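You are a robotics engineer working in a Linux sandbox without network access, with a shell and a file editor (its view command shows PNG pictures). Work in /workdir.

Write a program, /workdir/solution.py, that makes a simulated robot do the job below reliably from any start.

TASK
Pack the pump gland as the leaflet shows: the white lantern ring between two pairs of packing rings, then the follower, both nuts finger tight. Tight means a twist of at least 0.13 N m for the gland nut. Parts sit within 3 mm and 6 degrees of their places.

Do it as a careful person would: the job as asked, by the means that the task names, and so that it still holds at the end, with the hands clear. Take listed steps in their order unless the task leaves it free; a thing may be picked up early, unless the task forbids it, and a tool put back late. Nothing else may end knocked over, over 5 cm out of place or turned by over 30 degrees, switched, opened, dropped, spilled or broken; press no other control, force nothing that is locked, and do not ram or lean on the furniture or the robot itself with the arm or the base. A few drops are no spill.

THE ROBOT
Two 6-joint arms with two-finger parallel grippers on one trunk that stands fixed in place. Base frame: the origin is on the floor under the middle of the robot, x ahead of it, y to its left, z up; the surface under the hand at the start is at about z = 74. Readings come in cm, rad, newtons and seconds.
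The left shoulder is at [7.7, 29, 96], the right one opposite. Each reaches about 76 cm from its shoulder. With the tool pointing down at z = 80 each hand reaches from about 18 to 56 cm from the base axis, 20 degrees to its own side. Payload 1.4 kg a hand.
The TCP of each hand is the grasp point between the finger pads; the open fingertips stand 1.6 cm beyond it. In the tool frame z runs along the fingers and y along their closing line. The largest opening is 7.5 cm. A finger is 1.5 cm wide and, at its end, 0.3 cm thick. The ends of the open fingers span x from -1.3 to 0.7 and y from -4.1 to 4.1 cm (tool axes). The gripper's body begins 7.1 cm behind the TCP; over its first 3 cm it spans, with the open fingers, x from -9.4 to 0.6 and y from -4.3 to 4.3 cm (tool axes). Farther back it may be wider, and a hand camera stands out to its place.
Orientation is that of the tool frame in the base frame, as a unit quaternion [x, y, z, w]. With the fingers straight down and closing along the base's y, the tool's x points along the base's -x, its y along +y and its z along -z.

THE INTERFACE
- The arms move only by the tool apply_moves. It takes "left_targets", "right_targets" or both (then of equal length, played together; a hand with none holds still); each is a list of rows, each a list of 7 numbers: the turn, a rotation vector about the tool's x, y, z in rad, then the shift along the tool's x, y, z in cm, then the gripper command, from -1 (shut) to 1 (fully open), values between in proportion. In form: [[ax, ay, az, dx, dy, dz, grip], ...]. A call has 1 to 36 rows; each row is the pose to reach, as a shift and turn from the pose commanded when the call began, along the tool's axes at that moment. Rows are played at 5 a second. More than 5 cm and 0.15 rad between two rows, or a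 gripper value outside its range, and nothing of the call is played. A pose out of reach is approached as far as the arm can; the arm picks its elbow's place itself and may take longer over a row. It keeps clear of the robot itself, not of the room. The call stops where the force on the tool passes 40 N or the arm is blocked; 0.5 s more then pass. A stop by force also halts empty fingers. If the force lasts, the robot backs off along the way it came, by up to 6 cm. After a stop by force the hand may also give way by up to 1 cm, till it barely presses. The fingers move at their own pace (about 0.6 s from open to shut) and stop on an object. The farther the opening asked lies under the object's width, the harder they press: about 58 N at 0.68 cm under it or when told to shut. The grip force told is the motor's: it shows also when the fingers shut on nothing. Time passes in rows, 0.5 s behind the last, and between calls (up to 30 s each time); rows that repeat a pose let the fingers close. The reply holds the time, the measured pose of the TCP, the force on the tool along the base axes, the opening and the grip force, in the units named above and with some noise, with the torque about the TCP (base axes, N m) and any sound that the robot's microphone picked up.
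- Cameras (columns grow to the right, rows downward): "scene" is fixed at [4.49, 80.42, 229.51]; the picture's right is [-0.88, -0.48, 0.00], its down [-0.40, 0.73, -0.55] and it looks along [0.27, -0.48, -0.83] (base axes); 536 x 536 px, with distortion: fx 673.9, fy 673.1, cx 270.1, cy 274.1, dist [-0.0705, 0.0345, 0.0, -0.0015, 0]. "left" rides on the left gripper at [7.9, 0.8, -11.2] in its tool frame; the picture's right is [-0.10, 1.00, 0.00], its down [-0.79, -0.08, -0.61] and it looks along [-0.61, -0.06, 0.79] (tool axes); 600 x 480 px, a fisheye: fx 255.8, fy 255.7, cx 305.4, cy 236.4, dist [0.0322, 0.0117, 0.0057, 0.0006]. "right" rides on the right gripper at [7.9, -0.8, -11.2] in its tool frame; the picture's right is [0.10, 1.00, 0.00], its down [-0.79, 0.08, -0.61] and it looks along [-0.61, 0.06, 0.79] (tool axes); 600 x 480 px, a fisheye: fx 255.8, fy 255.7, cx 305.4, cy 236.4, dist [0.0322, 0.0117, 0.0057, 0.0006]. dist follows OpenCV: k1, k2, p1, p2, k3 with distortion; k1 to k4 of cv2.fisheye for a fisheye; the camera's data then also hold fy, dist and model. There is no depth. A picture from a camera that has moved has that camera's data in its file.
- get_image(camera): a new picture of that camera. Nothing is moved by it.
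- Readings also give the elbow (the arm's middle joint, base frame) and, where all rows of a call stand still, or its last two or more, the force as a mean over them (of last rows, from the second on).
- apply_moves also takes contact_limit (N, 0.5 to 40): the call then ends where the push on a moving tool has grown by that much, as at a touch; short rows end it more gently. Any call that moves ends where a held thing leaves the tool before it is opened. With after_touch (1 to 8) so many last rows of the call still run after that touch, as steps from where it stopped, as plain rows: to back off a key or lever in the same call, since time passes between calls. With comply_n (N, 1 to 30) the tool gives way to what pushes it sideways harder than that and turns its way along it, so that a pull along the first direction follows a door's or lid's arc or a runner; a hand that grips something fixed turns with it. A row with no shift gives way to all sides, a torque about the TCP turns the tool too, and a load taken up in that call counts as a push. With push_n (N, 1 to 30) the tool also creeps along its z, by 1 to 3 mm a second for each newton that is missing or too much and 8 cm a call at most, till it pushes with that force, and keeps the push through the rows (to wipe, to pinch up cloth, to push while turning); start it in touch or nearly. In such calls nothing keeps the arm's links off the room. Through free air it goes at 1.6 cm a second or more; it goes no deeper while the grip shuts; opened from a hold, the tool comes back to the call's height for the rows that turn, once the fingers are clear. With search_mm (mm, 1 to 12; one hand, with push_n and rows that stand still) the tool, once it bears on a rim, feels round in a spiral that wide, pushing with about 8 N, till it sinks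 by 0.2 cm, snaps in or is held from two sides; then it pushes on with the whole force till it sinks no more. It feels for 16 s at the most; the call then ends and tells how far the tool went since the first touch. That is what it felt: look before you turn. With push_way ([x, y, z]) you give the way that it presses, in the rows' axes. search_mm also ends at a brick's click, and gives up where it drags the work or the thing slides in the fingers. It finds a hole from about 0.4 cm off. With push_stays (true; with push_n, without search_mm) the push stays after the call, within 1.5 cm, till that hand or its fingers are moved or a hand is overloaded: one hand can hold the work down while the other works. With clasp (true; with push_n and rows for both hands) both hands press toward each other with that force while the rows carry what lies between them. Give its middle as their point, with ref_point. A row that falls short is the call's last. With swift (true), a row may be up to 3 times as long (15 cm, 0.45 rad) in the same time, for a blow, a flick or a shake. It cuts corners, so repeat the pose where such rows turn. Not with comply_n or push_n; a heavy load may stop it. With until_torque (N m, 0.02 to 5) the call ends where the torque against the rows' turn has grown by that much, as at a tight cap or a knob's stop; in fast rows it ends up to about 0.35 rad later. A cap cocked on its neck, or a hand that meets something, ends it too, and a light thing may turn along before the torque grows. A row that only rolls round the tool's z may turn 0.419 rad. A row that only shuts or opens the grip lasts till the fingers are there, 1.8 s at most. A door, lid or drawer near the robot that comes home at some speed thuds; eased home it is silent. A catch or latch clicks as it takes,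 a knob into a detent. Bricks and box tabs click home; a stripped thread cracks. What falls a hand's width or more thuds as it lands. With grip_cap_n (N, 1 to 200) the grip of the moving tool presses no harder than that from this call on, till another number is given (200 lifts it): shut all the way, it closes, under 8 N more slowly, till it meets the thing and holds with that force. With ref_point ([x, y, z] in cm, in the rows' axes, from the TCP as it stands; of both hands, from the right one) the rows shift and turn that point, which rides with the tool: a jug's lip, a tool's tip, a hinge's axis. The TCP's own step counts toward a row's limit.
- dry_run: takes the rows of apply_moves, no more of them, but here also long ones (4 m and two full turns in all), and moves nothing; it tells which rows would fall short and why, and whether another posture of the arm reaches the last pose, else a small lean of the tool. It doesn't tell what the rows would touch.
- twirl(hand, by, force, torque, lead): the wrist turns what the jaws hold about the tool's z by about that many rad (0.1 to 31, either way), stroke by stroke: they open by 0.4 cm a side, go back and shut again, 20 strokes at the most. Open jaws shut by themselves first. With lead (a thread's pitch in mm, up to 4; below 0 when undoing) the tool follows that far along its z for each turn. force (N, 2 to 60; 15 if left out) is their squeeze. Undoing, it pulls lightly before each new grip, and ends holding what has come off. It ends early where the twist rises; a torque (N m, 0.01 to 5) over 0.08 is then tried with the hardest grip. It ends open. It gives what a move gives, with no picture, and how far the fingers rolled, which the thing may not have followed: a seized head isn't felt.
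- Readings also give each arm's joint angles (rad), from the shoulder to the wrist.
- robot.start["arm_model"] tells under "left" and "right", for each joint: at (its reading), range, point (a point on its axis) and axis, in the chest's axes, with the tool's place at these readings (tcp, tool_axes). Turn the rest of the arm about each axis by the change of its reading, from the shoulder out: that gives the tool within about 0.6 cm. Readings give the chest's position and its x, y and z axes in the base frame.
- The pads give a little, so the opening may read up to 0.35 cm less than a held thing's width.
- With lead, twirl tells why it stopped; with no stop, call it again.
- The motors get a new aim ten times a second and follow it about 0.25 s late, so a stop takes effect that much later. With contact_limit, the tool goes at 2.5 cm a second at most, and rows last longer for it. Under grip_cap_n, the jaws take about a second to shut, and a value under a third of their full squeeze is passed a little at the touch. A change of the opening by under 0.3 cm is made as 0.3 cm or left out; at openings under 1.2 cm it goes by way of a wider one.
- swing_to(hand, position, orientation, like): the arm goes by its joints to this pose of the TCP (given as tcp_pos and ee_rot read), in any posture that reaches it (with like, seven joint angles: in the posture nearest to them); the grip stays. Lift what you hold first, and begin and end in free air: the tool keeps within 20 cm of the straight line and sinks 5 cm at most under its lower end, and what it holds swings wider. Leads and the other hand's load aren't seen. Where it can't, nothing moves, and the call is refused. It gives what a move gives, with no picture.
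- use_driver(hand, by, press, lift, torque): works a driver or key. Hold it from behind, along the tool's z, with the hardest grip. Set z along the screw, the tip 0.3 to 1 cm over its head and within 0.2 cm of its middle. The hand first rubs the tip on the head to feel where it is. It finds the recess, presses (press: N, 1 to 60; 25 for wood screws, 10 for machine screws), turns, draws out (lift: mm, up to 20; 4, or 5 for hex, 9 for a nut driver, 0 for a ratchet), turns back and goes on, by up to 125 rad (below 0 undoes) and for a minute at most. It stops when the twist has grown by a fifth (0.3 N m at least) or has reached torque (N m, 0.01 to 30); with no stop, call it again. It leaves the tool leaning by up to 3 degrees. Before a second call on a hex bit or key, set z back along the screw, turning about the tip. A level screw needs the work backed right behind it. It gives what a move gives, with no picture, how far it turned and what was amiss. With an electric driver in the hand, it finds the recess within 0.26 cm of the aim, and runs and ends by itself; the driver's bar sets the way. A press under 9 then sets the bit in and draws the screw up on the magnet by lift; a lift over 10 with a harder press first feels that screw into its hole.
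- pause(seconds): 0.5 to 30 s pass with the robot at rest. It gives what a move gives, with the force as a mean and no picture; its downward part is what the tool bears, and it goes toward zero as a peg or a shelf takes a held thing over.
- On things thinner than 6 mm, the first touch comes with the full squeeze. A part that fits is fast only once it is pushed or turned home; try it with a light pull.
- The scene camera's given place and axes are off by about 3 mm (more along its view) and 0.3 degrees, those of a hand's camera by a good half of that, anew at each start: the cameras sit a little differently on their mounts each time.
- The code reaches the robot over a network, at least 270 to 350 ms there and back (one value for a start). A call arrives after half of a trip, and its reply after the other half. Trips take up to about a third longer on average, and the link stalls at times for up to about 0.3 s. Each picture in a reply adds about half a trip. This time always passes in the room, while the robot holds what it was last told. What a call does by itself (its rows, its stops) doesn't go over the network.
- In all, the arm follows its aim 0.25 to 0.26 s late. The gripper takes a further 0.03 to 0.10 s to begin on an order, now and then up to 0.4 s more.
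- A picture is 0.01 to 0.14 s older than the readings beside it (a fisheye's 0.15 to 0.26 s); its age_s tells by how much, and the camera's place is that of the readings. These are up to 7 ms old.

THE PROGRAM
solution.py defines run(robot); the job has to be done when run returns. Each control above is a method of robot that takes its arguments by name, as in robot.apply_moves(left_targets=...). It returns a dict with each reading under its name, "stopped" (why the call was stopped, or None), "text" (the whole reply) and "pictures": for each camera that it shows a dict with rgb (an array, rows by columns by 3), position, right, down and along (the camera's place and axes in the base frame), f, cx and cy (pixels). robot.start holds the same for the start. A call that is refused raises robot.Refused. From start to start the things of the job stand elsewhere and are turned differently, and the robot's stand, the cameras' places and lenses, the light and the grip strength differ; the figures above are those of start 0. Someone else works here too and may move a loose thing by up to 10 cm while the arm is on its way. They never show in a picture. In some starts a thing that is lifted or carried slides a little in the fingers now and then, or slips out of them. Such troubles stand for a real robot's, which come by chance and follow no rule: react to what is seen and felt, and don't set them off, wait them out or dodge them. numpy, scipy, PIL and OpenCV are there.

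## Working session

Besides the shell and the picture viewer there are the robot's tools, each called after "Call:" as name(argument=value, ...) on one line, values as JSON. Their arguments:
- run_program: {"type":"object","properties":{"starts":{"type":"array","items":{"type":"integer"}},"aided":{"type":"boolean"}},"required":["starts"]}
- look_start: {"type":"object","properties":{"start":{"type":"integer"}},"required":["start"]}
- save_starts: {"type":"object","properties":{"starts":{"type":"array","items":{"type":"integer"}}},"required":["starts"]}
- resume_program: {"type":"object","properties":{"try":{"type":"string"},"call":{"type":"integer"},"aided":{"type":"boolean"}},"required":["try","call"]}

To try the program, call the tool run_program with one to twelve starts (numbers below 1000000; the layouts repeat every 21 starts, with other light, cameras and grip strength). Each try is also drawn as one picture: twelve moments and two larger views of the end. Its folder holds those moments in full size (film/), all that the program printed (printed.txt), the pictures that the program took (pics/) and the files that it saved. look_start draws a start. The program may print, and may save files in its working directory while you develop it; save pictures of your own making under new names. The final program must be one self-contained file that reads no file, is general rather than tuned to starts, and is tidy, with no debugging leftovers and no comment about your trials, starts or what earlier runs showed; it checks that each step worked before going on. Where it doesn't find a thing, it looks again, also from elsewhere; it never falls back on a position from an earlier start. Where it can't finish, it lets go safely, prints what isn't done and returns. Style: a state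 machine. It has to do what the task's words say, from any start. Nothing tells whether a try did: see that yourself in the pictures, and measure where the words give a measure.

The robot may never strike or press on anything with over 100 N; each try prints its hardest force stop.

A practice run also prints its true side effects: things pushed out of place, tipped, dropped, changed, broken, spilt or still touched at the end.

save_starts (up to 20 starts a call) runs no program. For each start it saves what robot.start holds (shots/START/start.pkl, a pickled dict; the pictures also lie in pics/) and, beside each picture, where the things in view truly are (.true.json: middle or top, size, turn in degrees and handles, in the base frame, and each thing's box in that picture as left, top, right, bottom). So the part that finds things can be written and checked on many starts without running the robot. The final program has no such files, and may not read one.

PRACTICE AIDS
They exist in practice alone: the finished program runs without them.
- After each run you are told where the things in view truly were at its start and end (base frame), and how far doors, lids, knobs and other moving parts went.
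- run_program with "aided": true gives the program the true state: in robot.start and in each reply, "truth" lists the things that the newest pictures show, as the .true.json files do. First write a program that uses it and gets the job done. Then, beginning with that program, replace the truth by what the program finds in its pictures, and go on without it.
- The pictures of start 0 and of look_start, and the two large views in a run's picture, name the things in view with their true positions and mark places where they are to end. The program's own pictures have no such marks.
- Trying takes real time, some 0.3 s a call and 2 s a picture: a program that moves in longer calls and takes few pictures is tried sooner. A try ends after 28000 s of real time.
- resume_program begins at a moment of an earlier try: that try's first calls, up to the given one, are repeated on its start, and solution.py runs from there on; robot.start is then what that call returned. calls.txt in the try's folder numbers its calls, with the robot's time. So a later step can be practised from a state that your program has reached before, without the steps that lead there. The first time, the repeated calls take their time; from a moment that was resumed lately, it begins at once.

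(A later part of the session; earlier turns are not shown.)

View /workdir/tmp/m.jpg

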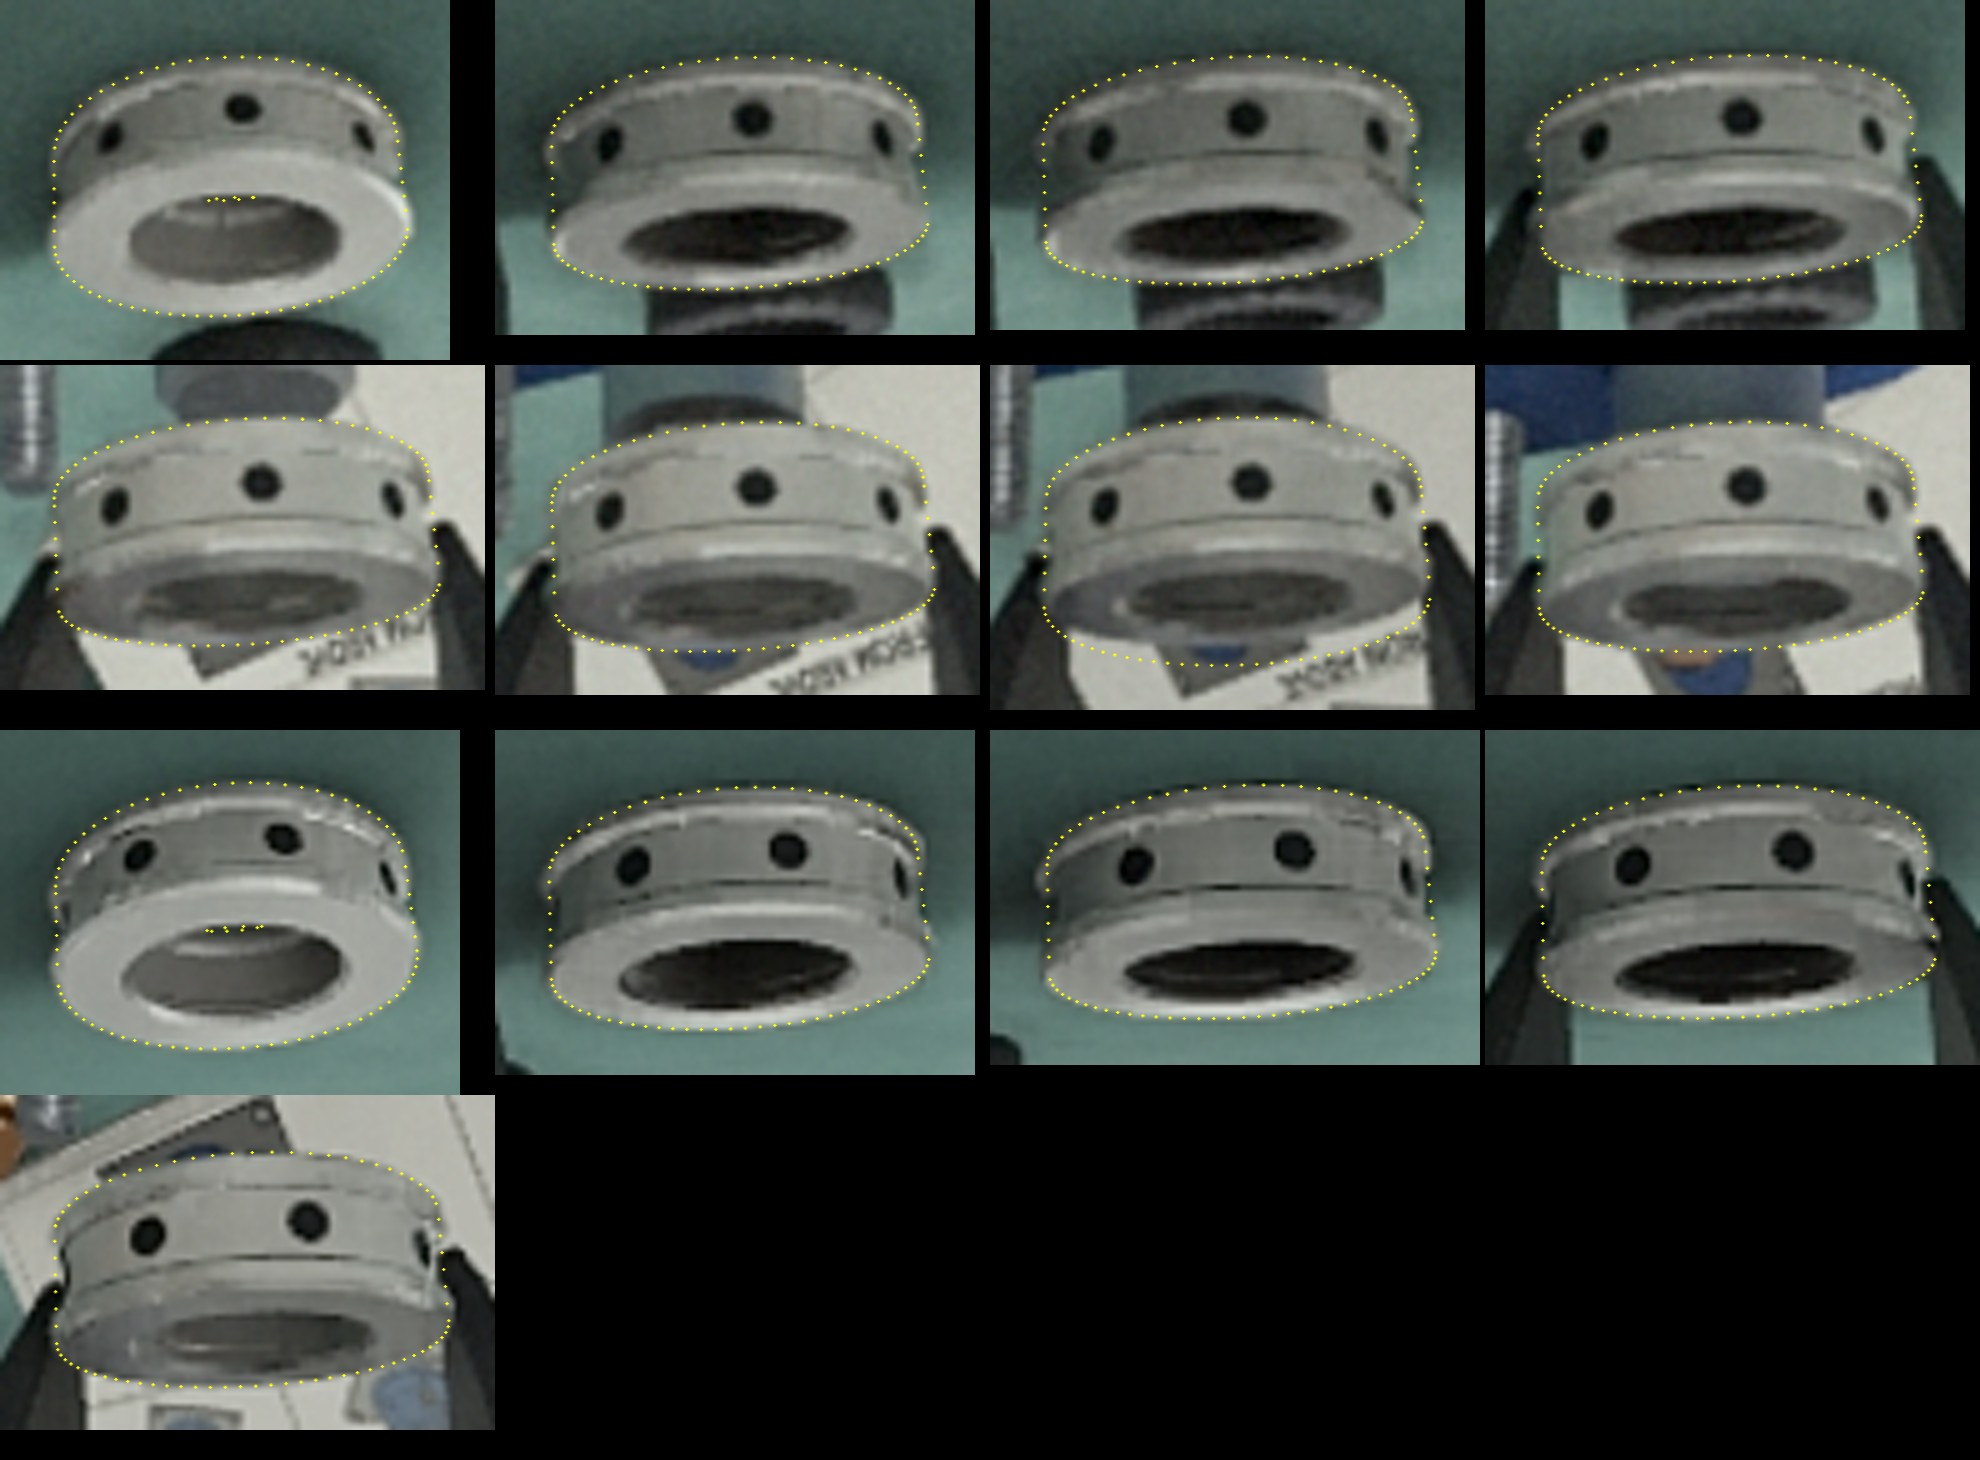

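```bash
cd /workdir && wc -l src/*.py dev/*.py && cat src/a_geom.py src/b_fit.py
```

```text
  113 src/a_geom.py
  223 src/b_fit.py
  137 src/b_models.py
   53 src/c_kin.py
  166 src/d_hand.py
   90 src/e_see.py
  119 src/f_plan.py
  269 src/g_job.py
   27 dev/base0.py
   74 dev/bundle.py
   62 dev/geo.py
  119 dev/h2.py
   78 dev/harness.py
   31 dev/lib.py
   12 dev/mont.py
   29 dev/refine.py
   75 dev/x1.py
   61 dev/x2.py
   20 dev/x3.py
   12 dev/x4.py
   28 dev/xb.py
   19 dev/zoom.py
 1817 total
from collections import namedtuple
from dataclasses import dataclass
from functools import cache
from itertools import product

import cv2
import numpy as np
from scipy.spatial.transform import Rotation

# ------------------------------------------------------------------ geometry

UP = np.array([0.0, 0.0, 1.0])


def frame(shift=(0, 0, 0), turn=(0, 0, 0)):
    """A pose from a shift and a rotation vector."""
    pose = np.eye(4)
    pose[:3, :3] = Rotation.from_rotvec(np.array(turn, float)).as_matrix()
    pose[:3, 3] = shift
    return pose


def inverse(pose):
    return np.linalg.inv(pose)


def carry(pose, points):
    return np.asarray(points, float) @ pose[:3, :3].T + pose[:3, 3]


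def turn_of(pose):
    return Rotation.from_matrix(pose[:3, :3]).as_rotvec()


def yaw_of(pose):
    return np.arctan2(pose[1, 0], pose[0, 0])


def wrap(angle, period=2 * np.pi):
    return (angle + period / 2) % period - period / 2


def unit(vectors):
    return vectors / (np.linalg.norm(vectors, axis=-1, keepdims=True) + 1e-12)


def shifted(pose, by):
    return frame(by) @ pose


def turned(pose, point, turn):
    return frame(point, turn) @ frame(-np.asarray(point)) @ pose


def level_way(heading):
    return np.array([np.cos(heading), np.sin(heading), 0.0])


def tilt_of(pose):
    return np.arccos(np.clip(pose[2, 2], -1, 1))


class View:
    """One picture with its lens and the camera's pose as the robot reads it."""

    def __init__(self, picture):
        self.rgb = np.asarray(picture["rgb"], np.float32)
        axes = np.array([picture["right"], picture["down"], picture["along"]], float).T
        self.pose = frame(picture["position"], Rotation.from_matrix(axes).as_rotvec())
        self.focal = np.array([picture["f"], picture.get("fy", picture["f"])])
        self.centre = np.array([picture["cx"], picture["cy"]])
        self.dist = np.asarray(picture.get("dist", np.zeros(5)), float)
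        self.fisheye = picture.get("model") == "fisheye"
        self.eye = self.pose
        self.unlit = np.zeros(self.rgb.shape[:2], np.uint8)
        if self.fisheye:
            black = (cv2.blur(self.rgb.max(2), (5, 5)) < 8).astype(np.uint8)
            rows, columns = np.indices(black.shape)
            black[np.hypot(columns - self.centre[0], rows - self.centre[1]) < 1.1 * self.focal[0]] = 0
            self.unlit = cv2.dilate(black, np.ones((13, 13), np.uint8))
        self.blocked = self.unlit.copy()

    def project(self, points):
        """Pixels of points given in the camera's frame."""
        k, xy, z = self.dist, points[..., :2], points[..., 2:]
        if self.fisheye:
            r = np.linalg.norm(xy, axis=-1, keepdims=True) + 1e-9
            angle = np.minimum(np.arctan2(r, z), 1.6)
            a2 = angle ** 2
            flat = xy / r * angle * (1 + a2 * (k[0] + a2 * (k[1] + a2 * (k[2] + a2 * k[3]))))
        else:
            xy = np.clip(xy / np.maximum(z, 1e-3), -2, 2)
            r2 = (xy ** 2).sum(-1, keepdims=True)
            skew = k[[3, 2]]
            flat = xy * (1 + r2 * (k[0] + r2 * (k[1] + r2 * k[4])) + 2 * (xy @ skew)[..., None]) + r2 * skew
        return flat * self.focal + self.centre

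    def sees(self, pixels):
        height, width = self.blocked.shape
        x, y = np.rint(pixels[..., 0]).astype(int), np.rint(pixels[..., 1]).astype(int)
        inside = (x > 2) & (y > 2) & (x < width - 3) & (y < height - 3)
        return inside & (self.blocked[y.clip(0, height - 1), x.clip(0, width - 1)] == 0)

    def sample(self, pixels):
        pixels = pixels.astype(np.float32)
        return cv2.remap(self.rgb, pixels[..., 0], pixels[..., 1], cv2.INTER_CUBIC,
                         borderMode=cv2.BORDER_REPLICATE)

    def cover(self, mask, points):
        """Marks the outline of some points (camera frame) in a mask."""
        outline = cv2.convexHull(np.rint(self.project(points)).astype(np.int32))
        cv2.fillConvexPoly(mask, outline, 1)
        cv2.polylines(mask, [outline], True, 1, 3)


# ------------------------------------------------- shapes and outline fitting

# Colour mixes that are higher inside an outline than outside it.
BLUE = (-0.5, -0.5, 1.0)
NOT_GREEN = (0.8, -1.0, 0.2)
WARM = (1.0, -0.5, -0.5)
DARK = (-0.2, -0.2, -0.2)
LIGHT = (0.2, 0.2, 0.2)
ANY = (0.0, 0.0, 0.0)

Fit = namedtuple("Fit", "pose share count")


class Prism:
    """The hull of some discs (x, y, radius) between two heights, with rounded rims.

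    outline, crease and hole are the colour mixes of its silhouette, of its near upper rim and
    of its holes; None leaves that edge out of the fit.
    """

    def __init__(self, discs, bottom, top, outline=None, crease=None, holes=(), hole=None,
                 rounding=0.0, foot=True, step=0.3):
        self.discs = np.array(discs, float)
        self.bottom, self.top, self.rounding, self.foot = bottom, top, rounding, foot
        self.outline, self.crease, self.holes, self.hole = outline, crease, holes, hole
        self.step = step
        angles = np.linspace(0, 2 * np.pi, 721) + 1e-4
        self.directions = np.c_[np.cos(angles), np.sin(angles)]
        self.support = self.farthest(self.directions)
        self.rim, self.normals = self.spread(self.support)
        self.corners = np.array([(x, y, z) for x, y in self.support[:-1:20] for z in (bottom, top)])
        self.walls = self.directions[:-1:20]
        self.offsets = (self.support[:-1:20] * self.walls).sum(1) - 0.3 * rounding

    def farthest(self, directions):
        best = self.discs[np.argmax(directions @ self.discs[:, :2].T + self.discs[:, 2], 1)]
        return best[:, :2] + best[:, 2:] * directions

    def spread(self, loop):
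        """Evenly spaced points of a closed loop, with their outward normals."""
        along = np.r_[0, np.cumsum(np.linalg.norm(np.diff(loop, axis=0), axis=1))]
        count = max(12, int(along[-1] / self.step))
        marks = (np.arange(count) + 0.5) * along[-1] / count
        points = np.c_[np.interp(marks, along, loop[:, 0]), np.interp(marks, along, loop[:, 1])]
        piece = np.searchsorted(along, marks)
        way = unit(loop[piece] - loop[piece - 1])
        return points, np.c_[way[:, 1], -way[:, 0]]

    def grazing(self, rim, normals, eye):
        """Where sight lines graze the wall, and whether the wall faces the eye there."""
        facing = ((eye[:2] - rim) * normals).sum(1)
        front = facing > 0
        height = np.where(front, self.bottom + self.rounding, self.top - self.rounding)
        out = unit(np.c_[normals * np.maximum(eye[2] - height, 0.1)[:, None], -facing])
        return np.c_[rim - self.rounding * normals, height] + self.rounding * out, out, front

    def edges(self, eye):
        """(points, tangents, outward directions, colour mix) of each edge seen from the eye."""
        def level(points, normals, out, keep, mix):
            tangents = np.c_[-normals[:, 1], normals[:, 0], np.zeros(len(normals))]
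            return points[keep], tangents[keep], out[keep], mix

        def near_rim(rim, normals, front, mix):
            points = np.c_[rim - 0.3 * self.rounding * normals, np.full(len(rim), self.top - 0.3 * self.rounding)]
            return level(points, normals, np.c_[normals, -np.ones(len(rim))], front, mix)

        found = []
        points, out, front = self.grazing(self.rim, self.normals, eye)
        if self.outline:
            found.append(level(points, self.normals, out, ~front | self.foot, self.outline))
            heights = np.arange(self.bottom + self.rounding + 0.1, self.top - self.rounding, self.step)
            facing = ((eye[:2] - self.support) * self.directions).sum(1) > 0
            for i in np.flatnonzero(facing[1:] != facing[:-1]):
                ones = np.ones((len(heights), 1))
                found.append((np.c_[ones * self.support[i], heights], ones * UP,
                              ones * np.r_[self.directions[i], 0], self.outline))
        if self.crease:
            found.append(near_rim(self.rim, self.normals, front, self.crease))
        for x, y, radius in self.holes if self.hole else ():
            rim, normals = self.spread((x, y) + radius * self.directions)
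            points, out, front = self.grazing(rim, -normals, eye)
            if self.crease:
                found.append(near_rim(rim, -normals, front, self.hole))
                found.append(level(points, -normals, out, ~front, self.hole))
                continue
            for height, keep in ((self.top - 0.5 * self.rounding, front), (self.bottom + 0.5 * self.rounding, ~front)):
                share = (height - points[:, 2:]) / (eye[2] - points[:, 2:])
                mouth = points[:, :2] + share * (eye[:2] - points[:, :2])
                keep = keep & (np.linalg.norm(mouth - (x, y), axis=1) < radius)
                found.append(level(points, -normals, out, keep, self.hole))
        return found

    def hides(self, points, eye, margin):
        """Whether the sight lines from the points to the eye pass through the prism."""
        planes = np.r_[np.c_[self.walls, np.zeros(len(self.walls))], [UP, -UP]]
        room = np.r_[self.offsets, self.top, -self.bottom] + margin - points @ planes.T
        rate = (eye - points) @ planes.T
        share = room / np.where(np.abs(rate) < 1e-9, 1e-9, rate)
        enter = np.where(rate < 0, share, 0).max(1)
        leave = np.where(rate >= 0, share, 1).min(1)
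        return np.maximum(enter, 0.02) < leave

    def gap(self, points):
        """About how near the points come to the prism or to the space under it."""
        aside = (points[:, :2] @ self.walls.T - self.offsets).max(1)
        return np.maximum(aside, points[:, 2] - self.top).min()


def visible_edges(view, shape, pose, screens=()):
    """The edge points of a shape at a pose (camera frame) that nothing hides."""
    eye = inverse(pose)[:3, 3]
    parts = [(p, t, o, np.tile(mix, (len(p), 1)), np.full(len(p), i))
             for i, prism in enumerate(shape) for p, t, o, mix in prism.edges(eye)]
    points, tangents, outs, mixes, owner = (np.concatenate(column) for column in zip(*parts))
    pixels = view.project(carry(pose, points))
    keep = view.sees(pixels)
    for i, prism in enumerate(shape):
        keep &= (owner == i) | ~prism.hides(points, eye, 0.03)
    for other, other_pose in screens:
        relative = inverse(other_pose) @ pose
        for prism in other:
            keep &= ~prism.hides(carry(relative, points), carry(relative, eye), 0.15)
    along = unit(view.project(carry(pose, points + 0.02 * tangents)) - pixels)
    across = np.c_[along[:, 1], -along[:, 0]]
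    outward = view.project(carry(pose, points + 0.02 * outs)) - pixels
    across *= np.sign((across * outward).sum(1))[:, None]
    return points[keep], pixels[keep], across[keep], mixes[keep]


def edge_strength(view, pixels, across, mixes, reach):
    """How strongly the picture steps at each half pixel across the edge points."""
    offsets = np.arange(-reach - 1, reach + 1.1, 0.5)
    line = pixels[:, None] + offsets[:, None] * across[:, None]
    aside = 0.8 * across[:, None, ::-1] * (1, -1)
    colours = (view.sample(line - aside) + view.sample(line) + view.sample(line + aside)) / 3
    steps = colours[:, :-4] - colours[:, 4:]
    strength = np.where(mixes.any(1)[:, None], (steps * mixes[:, None]).sum(2), 0.3 * np.linalg.norm(steps, axis=2))
    return offsets[2:-2], np.maximum(strength, 0) * view.sees(line[:, 2:-2])


def match_edges(view, pixels, across, mixes, reach):
    """The picture's edge near each point: its offset in pixels and a weight."""
    offsets, strength = edge_strength(view, pixels, across, mixes, reach)
    middle = strength[:, 1:-1]
    peaks = (middle >= strength[:, :-2]) & (middle > strength[:, 2:])
    merit = peaks * np.sqrt(middle) * np.exp(-0.5 * (offsets[1:-1] / (0.8 * reach)) ** 2)
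    rows, best = np.arange(len(pixels)), merit.argmax(1) + 1
    before, at, after = (strength[rows, best + i] for i in (-1, 0, 1))
    fine = np.clip(0.5 * (before - after) / np.minimum(before - 2 * at + after, -1e-6), -1, 1)
    return offsets[best] + 0.5 * fine, (merit.max(1) > 0) * np.clip((at - 2.5) / 8, 0, 1)


def edge_slopes(view, pose, points, across):
    """Pixels across each edge for a small shift and turn of the shape in its own frame."""
    base = view.project(carry(pose, points))
    slope = np.stack([((view.project(carry(pose, points + 1e-3 * axis)) - base) * across).sum(1)
                      for axis in np.eye(3)], 1) / 1e-3
    return np.c_[slope, np.cross(points, slope)]


def fit_shape(view, shape, guess, doubt, reaches=(6, 4, 3, 2, 2), screens=(), start=None):
    """Fits a shape's edges to the picture; poses are in the camera's frame.

    doubt holds the guess's standard errors (shifts in cm, then turns in rad, in the shape's
    frame), or their covariance.
    Gives the pose and the share of the visible edge points that the picture bears out.
    """
    pose = guess if start is None else start
    prior = np.linalg.inv(doubt if np.ndim(doubt) == 2 else np.diag(np.square(doubt)))
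    for reach in reaches:
        points, pixels, across, mixes = visible_edges(view, shape, pose, screens)
        if len(points) < 8:
            return guess, 0.0
        offsets, weights = match_edges(view, pixels, across, mixes, reach)
        slopes = edge_slopes(view, pose, points, across)
        drift = inverse(guess) @ pose
        drift = np.r_[drift[:3, 3], turn_of(drift)]
        step = np.zeros(6)
        for scale in (0.6 * reach, 0.4 * reach, 0.25 * reach, 0.2 * reach):
            trust = weights / (1 + ((offsets - slopes @ step) / scale) ** 2) / max(1.0, 0.4 * reach) ** 2
            step = np.linalg.solve(slopes.T @ (trust[:, None] * slopes) + prior,
                                   slopes.T @ (trust * offsets) - prior @ drift)
        pose = pose @ frame(step[:3], step[3:])
    return pose, float(np.mean((weights > 0.2) & (np.abs(offsets - slopes @ step) < 0.9)))


def search_shape(view, shape, guess, span, screens=()):
    """The guess, moved across the picture by up to span pixels to where the edges fit best."""
    _, pixels, across, mixes = visible_edges(view, shape, guess, screens)
    if len(pixels) < 8:
        return guess
    offsets, strength = edge_strength(view, pixels, across, mixes, int(1.5 * span) + 1)
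    strength = cv2.blur(np.sqrt(np.minimum(strength, 30)), (5, 1))
    moves = np.mgrid[-span:span + 1, -span:span + 1].reshape(2, -1).T
    moves = moves[np.linalg.norm(moves, axis=1) <= span]
    columns = np.rint(2 * (moves @ across.T - offsets[0])).astype(int)
    move = moves[strength[np.arange(len(pixels)), columns].mean(1).argmax()]
    middle = guess[:3, 3]
    slopes = (view.project(middle + 1e-3 * np.eye(3)) - view.project(middle)).T / 1e-3
    shift = np.linalg.pinv(slopes) @ move
    return frame(turn=np.cross(middle, shift) / (middle @ middle)) @ guess


class Wire:
    """Fixed edges, each a polyline with the direction that points out of the body."""

    def __init__(self, lines, mix, step):
        self.found = []
        for corners, out in lines:
            corners = np.array(corners, float)
            for a, b in zip(corners, corners[1:]):
                count = max(2, int(np.linalg.norm(b - a) / step))
                share = (np.arange(count)[:, None] + 0.5) / count
                self.found.append((a + share * (b - a), np.tile(unit(b - a), (count, 1)),
                                   np.tile(out, (count, 1)), mix))

    def edges(self, eye):
        return self.found

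    def hides(self, points, eye, margin):
        return np.zeros(len(points), bool)
```

```bash
cd /workdir && cat src/b_models.py src/c_kin.py src/d_hand.py
```

```text
# ------------------------------------------------------- the things of the job
# Each shape has its origin in the middle of its foot; lengths are in cm.

TABLE = 74.0
STUD_Y, STUD_TOP, SHAFT_TOP, FLANGE_TOP = 4.8, 11.24, 11.71, 8.31

PUMP = [
    Prism([(x, y, 0) for x in (-6.9, 6.9) for y in (-8.43, 8.43)], 0, 0.95, NOT_GREEN, foot=False, step=0.8),
    Prism([(0, 0, 5.78)], 0.95, 2.31, BLUE, rounding=0.1, step=0.5),
    Prism([(0, 0, 3.2)], 2.31, 7.2),
    Prism([(-5, 0, 0.8), (-3, 0, 0.8)], 2.31, 5.8),
    Prism([(0, 0, 3.51), (0, 4.77, 1.33), (0, -4.77, 1.33)], 7.2, FLANGE_TOP, BLUE, BLUE,
          [(0, 0, 2.27)], BLUE, rounding=0.08, foot=False),
    Prism([(0, 0, 1.255)], 6.3, SHAFT_TOP, ANY, rounding=0.2, foot=False, step=0.2),
    Prism([(0, STUD_Y, 0.48)], FLANGE_TOP, STUD_TOP, ANY, rounding=0.12, step=0.2),
    Prism([(0, -STUD_Y, 0.48)], FLANGE_TOP, STUD_TOP, ANY, rounding=0.12, step=0.2),
]
PACKING = [Prism([(0, 0, 2.2)], 0.03, 0.97, DARK, None, [(0, 0, 1.27)], DARK, rounding=0.23, step=0.2)]
LANTERN = [
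    Prism([(0, 0, 2.23)], 0.12, 1.32, LIGHT, rounding=0.1, step=0.2),
    Prism([(0, 0, 2.24)], 1.15, 1.32, None, LIGHT, [(0, 0, 1.25)], LIGHT, rounding=0.05, step=0.2),
]
FOLLOWER = [
    Prism([(0, 0, 2.15)], 0, 1.62, WARM, rounding=0.1, step=0.25),
    Prism([(0, 0, 2.64), (0, 4.7, 1.27), (0, -4.7, 1.27)], 1.62, 2.47, WARM, WARM,
          [(0, 0, 1.24), (0, STUD_Y, 0.48), (0, -STUD_Y, 0.48)], WARM, rounding=0.08, step=0.25),
]
NUT = [Prism([(0.908 * np.cos(a), 0.908 * np.sin(a), 0.05) for a in np.arange(6) * np.pi / 3], 0.06, 0.94,
             WARM, ANY, [(0, 0, 0.44)], WARM, step=0.1)]


# Colour tests, on the logarithms of red, green and blue over the bench's own.
def is_bench(r, g, b):
    return (np.abs(r - g) < 0.15) & (np.abs(b - g) < 0.2)


def is_blue(r, g, b):
    return (b - r > 0.45) & (b - g > 0.35)


def is_black(r, g, b):
    return (r - g > 0.13) & (g < -0.3) & (r - b < 0.5)


def is_white(r, g, b):
    return (r > 0.35) & (r - g > 0.15) & (r - b < 0.55)


def is_warm(r, g, b):
    return r - b > 0.6


@dataclass(eq=False)
class Kind:
    """A kind of part, and how it is found and held."""
    name: str
    shape: list
    colour: object
    height: float
    radius: float          # of its round middle
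    trial_yaws: range      # degrees; where the search for its turn begins
    grips: dict            # the hand's headings in the part's frame (degrees), each with a cost
    grip_height: float     # of the fingers' lowest corner over its foot
    width: float           # as the gripper reads it
    openings: tuple        # of the fingers on the way to it: with room to spare, and in a tight spot


def grips_around(period, first, costs):
    return {middle + aside: cost for middle in range(first, 360, period)
            for off, cost in costs.items() for aside in (-off, off)}


ANY_GRIP = grips_around(15, 0, {0: 0})
PACKING_RING = Kind("packing ring", PACKING, is_black, 1.0, 2.2, range(1), ANY_GRIP, 0.2, 4.3, (6.2, 5.3))
LANTERN_RING = Kind("lantern ring", LANTERN, is_white, 1.4, 2.2, range(1), ANY_GRIP, 0.3, 4.35, (6.2, 5.3))
GLAND_FOLLOWER = Kind("follower", FOLLOWER, is_warm, 2.5, 2.8, range(0, 180, 30),
                      grips_around(180, 90, {0: 0, 15: 0, 28: 4, 39: 7}), 1.0, 5.2, (7.5, 7.0))
GLAND_NUT = Kind("nut", NUT, is_warm, 1.0, 0.9, range(0, 60, 20),
                 grips_around(60, 0, {0: 0, 18: 2}), 0.25, 1.62, (3.5, 2.6))


@dataclass(eq=False)
class Part:
    kind: Kind
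    pose: np.ndarray

    def distance(self, other):
        return np.linalg.norm(self.pose[:2, 3] - other.pose[:2, 3])

    def overlaps(self, other):
        return self.distance(other) < 0.7 * (self.kind.radius + other.kind.radius)


# A finger's cross-sections: z, least x, thickness. Its edge toward the camera is straight.
FULL_OPENING = 7.5
FINGER_X = 0.75
CORNER = np.array([FINGER_X, 0, 1.6])      # the lowest point between the fingers of a leaning hand
FINGER = [(1.6, -0.4, 0.15), (-1.0, -2.85, 0.6), (-3.4, -5.85, 1.7), (-4.6, -9.4, 2.0), (-6.5, -9.4, 2.4)]


def fingertips(opening):
    """The fingertips' outline as the hand's own camera sees it, in the tool's frame."""
    lines = []
    for side in (-1, 1):
        inner = side * opening / 2
        tip, end = (FINGER_X, inner, 1.6), (FINGER_X, inner + side * 0.15, 1.6)
        lines += [([end, (FINGER_X, inner + side * 0.45, 0.0)], (0, side, 0)),
                  ([tip, end], (0, 0, 1)),
                  ([tip, (-0.4, inner, 1.6), (-1.35, inner, 0.6)], (0, -side, 0))]
    return [Wire(lines, DARK, 0.06)]


def hand_blocks(opening):
    """The corners of convex blocks that make up the fingers and the gripper's body."""
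    blocks = [[(x, y, z) for x in (FINGER_X, -9.4) for y in (-4.6, 0, 4.6) for z in (-6.3, -10)]]
    for side in (-1, 1):
        for pair in zip(FINGER, FINGER[1:]):
            blocks.append([(x, side * (opening / 2 + y), z) for z, back, thick in pair
                           for x in (FINGER_X, back) for y in (0, thick)])
    return [np.array(block) for block in blocks]


@cache
def hand_points(opening):
    """Points spread over the fingers, the gripper's body, the wrist and the camera."""
    points = []
    for z in np.arange(1.6, -6.6, -0.5):
        back, thick = (np.interp(-z, [-row[0] for row in FINGER], [row[i] for row in FINGER]) for i in (1, 2))
        points += [(x, side * (opening / 2 + y), z) for x in np.linspace(FINGER_X, back, 5)
                   for side in (-1, 1) for y in (0, thick)]
    half = 4.6 + (FULL_OPENING - opening) / 2
    points += [(x, y, z) for x in np.linspace(FINGER_X, -9.4, 7) for y in np.linspace(-half, half, 9) for z in (-6.5, -10)]
    points += [(x, y, z) for x in (2, 4, 6, 8, 9.5) for y in (-2.3, 0, 2.3) for z in (-9.8, -13)]
    points += [(-4.5 + 4 * np.cos(a), 4 * np.sin(a), z) for a in np.arange(0, 6.2, 0.52) for z in range(-12, -29, -2)]
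    return np.array(points)


# ---------------------------------------------------------------- kinematics

JOINTS = [0, 1, 3, 4, 5, 6]
ELBOW, LEAST_BEND = 2, 0.42


def hand_pose(point, heading, lean):
    """The tool with its fingers down and leaning toward the heading, closing level across it."""
    return frame(point, heading * UP) @ frame(turn=(0, np.pi - lean, 0))


class Chain:
    """Forward and inverse kinematics of one arm."""

    def __init__(self, model, chest):
        self.home = np.array(model["at"])[JOINTS]
        self.low, self.high = np.array(model["range"])[JOINTS].T
        self.points = carry(chest, model["point"])[JOINTS]
        self.axes = unit(np.array(model["axis"])[JOINTS] @ chest[:3, :3].T)
        self.cross = [np.cross(np.eye(3), axis) for axis in self.axes]
        self.tool = chest @ frame(model["tcp"], Rotation.from_matrix(np.array(model["tool_axes"]).T).as_rotvec())

    def forward(self, angles):
        """The tool's pose and its Jacobian."""
        turn, shift, axes, points = np.eye(3), np.zeros(3), [], []
        for angle, axis, point, cross in zip(angles - self.home, self.axes, self.points, self.cross):
            axes.append(turn @ axis)
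            points.append(turn @ point + shift)
            turn = turn @ (np.eye(3) + np.sin(angle) * cross + (1 - np.cos(angle)) * cross @ cross)
            shift = points[-1] - turn @ point
        pose = np.eye(4)
        pose[:3, :3], pose[:3, 3] = turn, shift
        pose = pose @ self.tool
        return pose, np.c_[np.cross(axes, pose[:3, 3] - np.array(points)), axes].T

    def solve(self, target, seed=None, bend=LEAST_BEND):
        """Joint angles for a pose or the nearest to it, and how far (about cm) they miss it."""
        angles = np.array(self.home if seed is None else seed)
        weights, low = np.array([1, 1, 1, 20, 20, 20]), np.where(np.arange(6) == ELBOW, bend, self.low)
        for _ in range(40):
            pose, jacobian = self.forward(angles)
            error = weights * np.r_[target[:3, 3] - pose[:3, 3], turn_of(target @ inverse(pose))]
            jacobian, free = jacobian * weights[:, None], np.ones(6, bool)
            for _ in range(2):
                slopes = jacobian * free
                step = slopes.T @ np.linalg.solve(slopes @ slopes.T + 0.3 * np.eye(6), error)
                free &= np.where(step > 0, angles < self.high, angles > low)
            if np.abs(step).max() < 2e-5:
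                break
            angles = np.clip(angles + step / max(1, np.abs(step).max() / 0.4), low, self.high)
        return angles, np.linalg.norm(error)


# -------------------------------------------------------------------- a hand

FRICTION = np.array([9, 27, 20, 17, 17, 15]) * 1e-3     # how far each joint trails its command
BACKLASH = np.array([4, 0, 0, 0, 2.5, 2.5]) * 1e-3      # play between motor and link, either way
DEAD_BAND = np.array([0.5, 2, 3, 1, 1, 2]) * 1e-3       # steps too small to try


class Trouble(Exception):
    """A step that went wrong."""


def read_pose(reply, name):
    return frame(reply[name + "_tcp_pos"], Rotation.from_quat(reply[name + "_ee_rot"]).as_rotvec())


class Hand:
    """One arm: its readings, its command, and how the true arm differs from both."""

    def __init__(self, robot, name):
        self.robot, self.name = robot, name
        start = robot.start
        chest = frame(start["chest position"], Rotation.from_matrix(np.array(start["chest axes"]).T).as_rotvec())
        self.chain = Chain(start["arm_model"][name], chest)
        self.shoulder = self.chain.points[0]
        self.given_mount = inverse(read_pose(start, name)) @ View(start["pictures"][name]).pose
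        self.mount = self.given_mount
        self.offset, self.slack = np.zeros(6), np.zeros(6)
        self.lag = np.array([-FRICTION, FRICTION])
        self.motors = self.chain.home
        self.note(start)
        self.aim, self.command = read_pose(start, name), self.motors
        self.wanted = self.asked = FULL_OPENING

    @property
    def angles(self):
        return self.motors + self.offset + self.slack

    @property
    def pose(self):
        return self.chain.forward(self.angles)[0]

    def locate(self, pose, seed):
        motors = self.chain.solve(pose, seed, 0)[0]
        self.slack = np.clip(self.slack - (motors - self.motors), -BACKLASH, BACKLASH)
        self.motors = motors

    def note(self, reply):
        self.reply = reply
        self.opening = reply[self.name + "_gripper_width"]
        self.locate(read_pose(reply, self.name), np.array(reply[self.name + "_joint angles"])[JOINTS])

    def solve(self, pose, seed=None):
        angles, miss = self.chain.solve(pose, self.angles if seed is None else seed)
        if miss > 0.3:
            raise Trouble(f"the {self.name} hand can't reach {np.round(pose[:3, 3])}")
        return angles

    def commands(self, path):
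        """Joint commands that lead along a path in spite of friction and backlash."""
        at, command, way, rows = self.angles, self.motors, np.zeros(6), []
        for goal in path:
            moving = np.abs(goal - at) > DEAD_BAND
            way = np.where(moving, np.sign(goal - at), way)
            ahead = goal - self.offset + way * BACKLASH + np.where(way > 0, self.lag[1], self.lag[0])
            at, command = np.where(moving, goal, at), np.where(moving, ahead, command)
            rows.append(np.clip(command, self.chain.low, self.chain.high))
        return rows, way

    def play(self, commands, **options):
        """Sets the fingers, then sends joint commands as rows of tool poses; gives the reason of a stop."""
        poses, last = [self.aim] * (self.wanted != self.asked), self.command
        stride = 2.5 if options.get("swift") else 1
        for command in commands:
            step = inverse(self.chain.forward(last)[0]) @ self.chain.forward(command)[0]
            count = int(max(np.linalg.norm(step[:3, 3]) / 4.5, np.linalg.norm(turn_of(step)) / 0.135) / stride) + 1
            poses += [self.chain.forward(last + (command - last) * (i + 1) / count)[0] for i in range(count)]
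            last = command
        self.asked, grip = self.wanted, 2 * self.wanted / FULL_OPENING - 1
        for first in range(0, len(poses), 36):
            chunk = poses[first:first + 36]
            steps = [inverse(self.aim) @ pose for pose in chunk]
            rows = [[*map(float, turn_of(step)), *map(float, step[:3, 3]), float(grip)] for step in steps]
            reply = self.robot.apply_moves(**{self.name + "_targets": rows}, **options)
            self.note(reply)
            self.aim, self.command = chunk[-1], last
            if reply["stopped"]:
                self.aim, self.command, self.asked = read_pose(reply, self.name), self.motors, None
                return reply["stopped"]
        return None

    def follow(self, waypoints, pace=1.0, free=True, **options):
        """Goes through joint waypoints; in free air it also learns how far the joints trail."""
        path, last = [], self.angles
        for goal in waypoints:
            if path and np.abs(goal - last).max() < 1e-4:
                continue
            step = inverse(self.chain.forward(last)[0]) @ self.chain.forward(goal)[0]
            count = int(max(np.linalg.norm(step[:3, 3]) / 4, np.linalg.norm(turn_of(step)) / 0.12) / pace) + 1
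            path += [last + (goal - last) * (i + 1) / count for i in range(count)]
            before, last = path[-2] if len(path) > 1 else last, goal
        path[-1:] = [before + (last - before) * share for share in (0.6, 0.9, 1.0, 1.0)]
        commands, way = self.commands(path)
        began = self.motors
        stopped = self.play(commands, **options)
        if stopped:
            raise Trouble(f"the {self.name} arm was stopped: {stopped}")
        if free:
            for joint in np.flatnonzero(way * (self.motors - began) > 0.006):
                side, trail = int(way[joint] > 0), (self.command - self.motors)[joint]
                self.lag[side, joint] += 0.4 * np.clip(trail - self.lag[side, joint], -0.015, 0.015)

    def move(self, *poses, **options):
        waypoints = []
        for pose in poses:
            waypoints.append(self.solve(pose, waypoints[-1] if waypoints else None))
        self.follow(waypoints, **options)

    def nudge(self, point, *shifts, turn=(0, 0, 0), **options):
        """Small shifts of a point that rides with the tool. The elbow, which sticks, is left out."""
        pose, jacobian = self.chain.forward(self.angles)
        jacobian[:3] += np.cross(jacobian[3:].T, point - pose[:3, 3]).T
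        weights = np.array([30, 30, 10, 15, 15, 60])
        system = np.r_[jacobian * weights[:, None], np.diag([30, 15, 1e5, 5, 5, 5])]
        steps = [np.linalg.lstsq(system, np.r_[weights * np.r_[shift, turn], np.zeros(6)], rcond=None)[0]
                 for shift in shifts]
        self.follow([self.angles + step for step in steps], pace=0.12, **options)

    def open_to(self, opening, **options):
        self.wanted = opening
        stopped = self.play([self.command], **options)
        if stopped:
            raise Trouble(f"the {self.name} fingers were stopped: {stopped}")

    def picture(self):
        """A new picture from this hand, with the fingers blocked out."""
        view = View(self.robot.get_image(camera=self.name)["pictures"][self.name])
        self.locate(view.pose @ inverse(self.given_mount), self.motors)
        self.block_fingers(view)
        view.eye = self.pose @ self.mount
        return view

    def block_fingers(self, view):
        for block in hand_blocks(self.opening):
            edges = (block[:, None, None] + np.linspace(0, 1, 5)[:, None] * (block[None, :, None] - block[:, None, None]))
            view.cover(view.blocked, carry(inverse(self.mount), edges.reshape(-1, 3)))

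    def calibrate(self, view):
        """Finds how the camera sits on the hand from the fingertips in its picture."""
        tips, guess = fingertips(self.opening), inverse(self.given_mount)
        tool, share = fit_shape(view, tips, guess, [0.2, 0.2, 0.2, 0.003, 0.003, 0.003],
                                start=search_shape(view, tips, guess, 8))
        return inverse(tool), share

    def doubt_about(self, pose, joint_doubt):
        """The covariance, in its own frame, of a fixed thing's pose as this hand knows it."""
        tool, jacobian = self.chain.forward(self.angles)
        jacobian[:3] += np.cross(jacobian[3:].T, pose[:3, 3] - tool[:3, 3]).T
        spread = np.r_[pose[:3, :3].T @ jacobian[:3], pose[:3, :3].T @ jacobian[3:]] * joint_doubt
        return spread @ spread.T + np.diag(np.square([0.03] * 3 + [0.001] * 3))

    def believe(self, pose, angles=None):
        """Takes the pose as the tool's true one, now or when the arm was thought to have these angles."""
        angles = self.angles if angles is None else angles
        self.offset = self.offset + self.chain.solve(pose, angles, 0)[0] - angles
```

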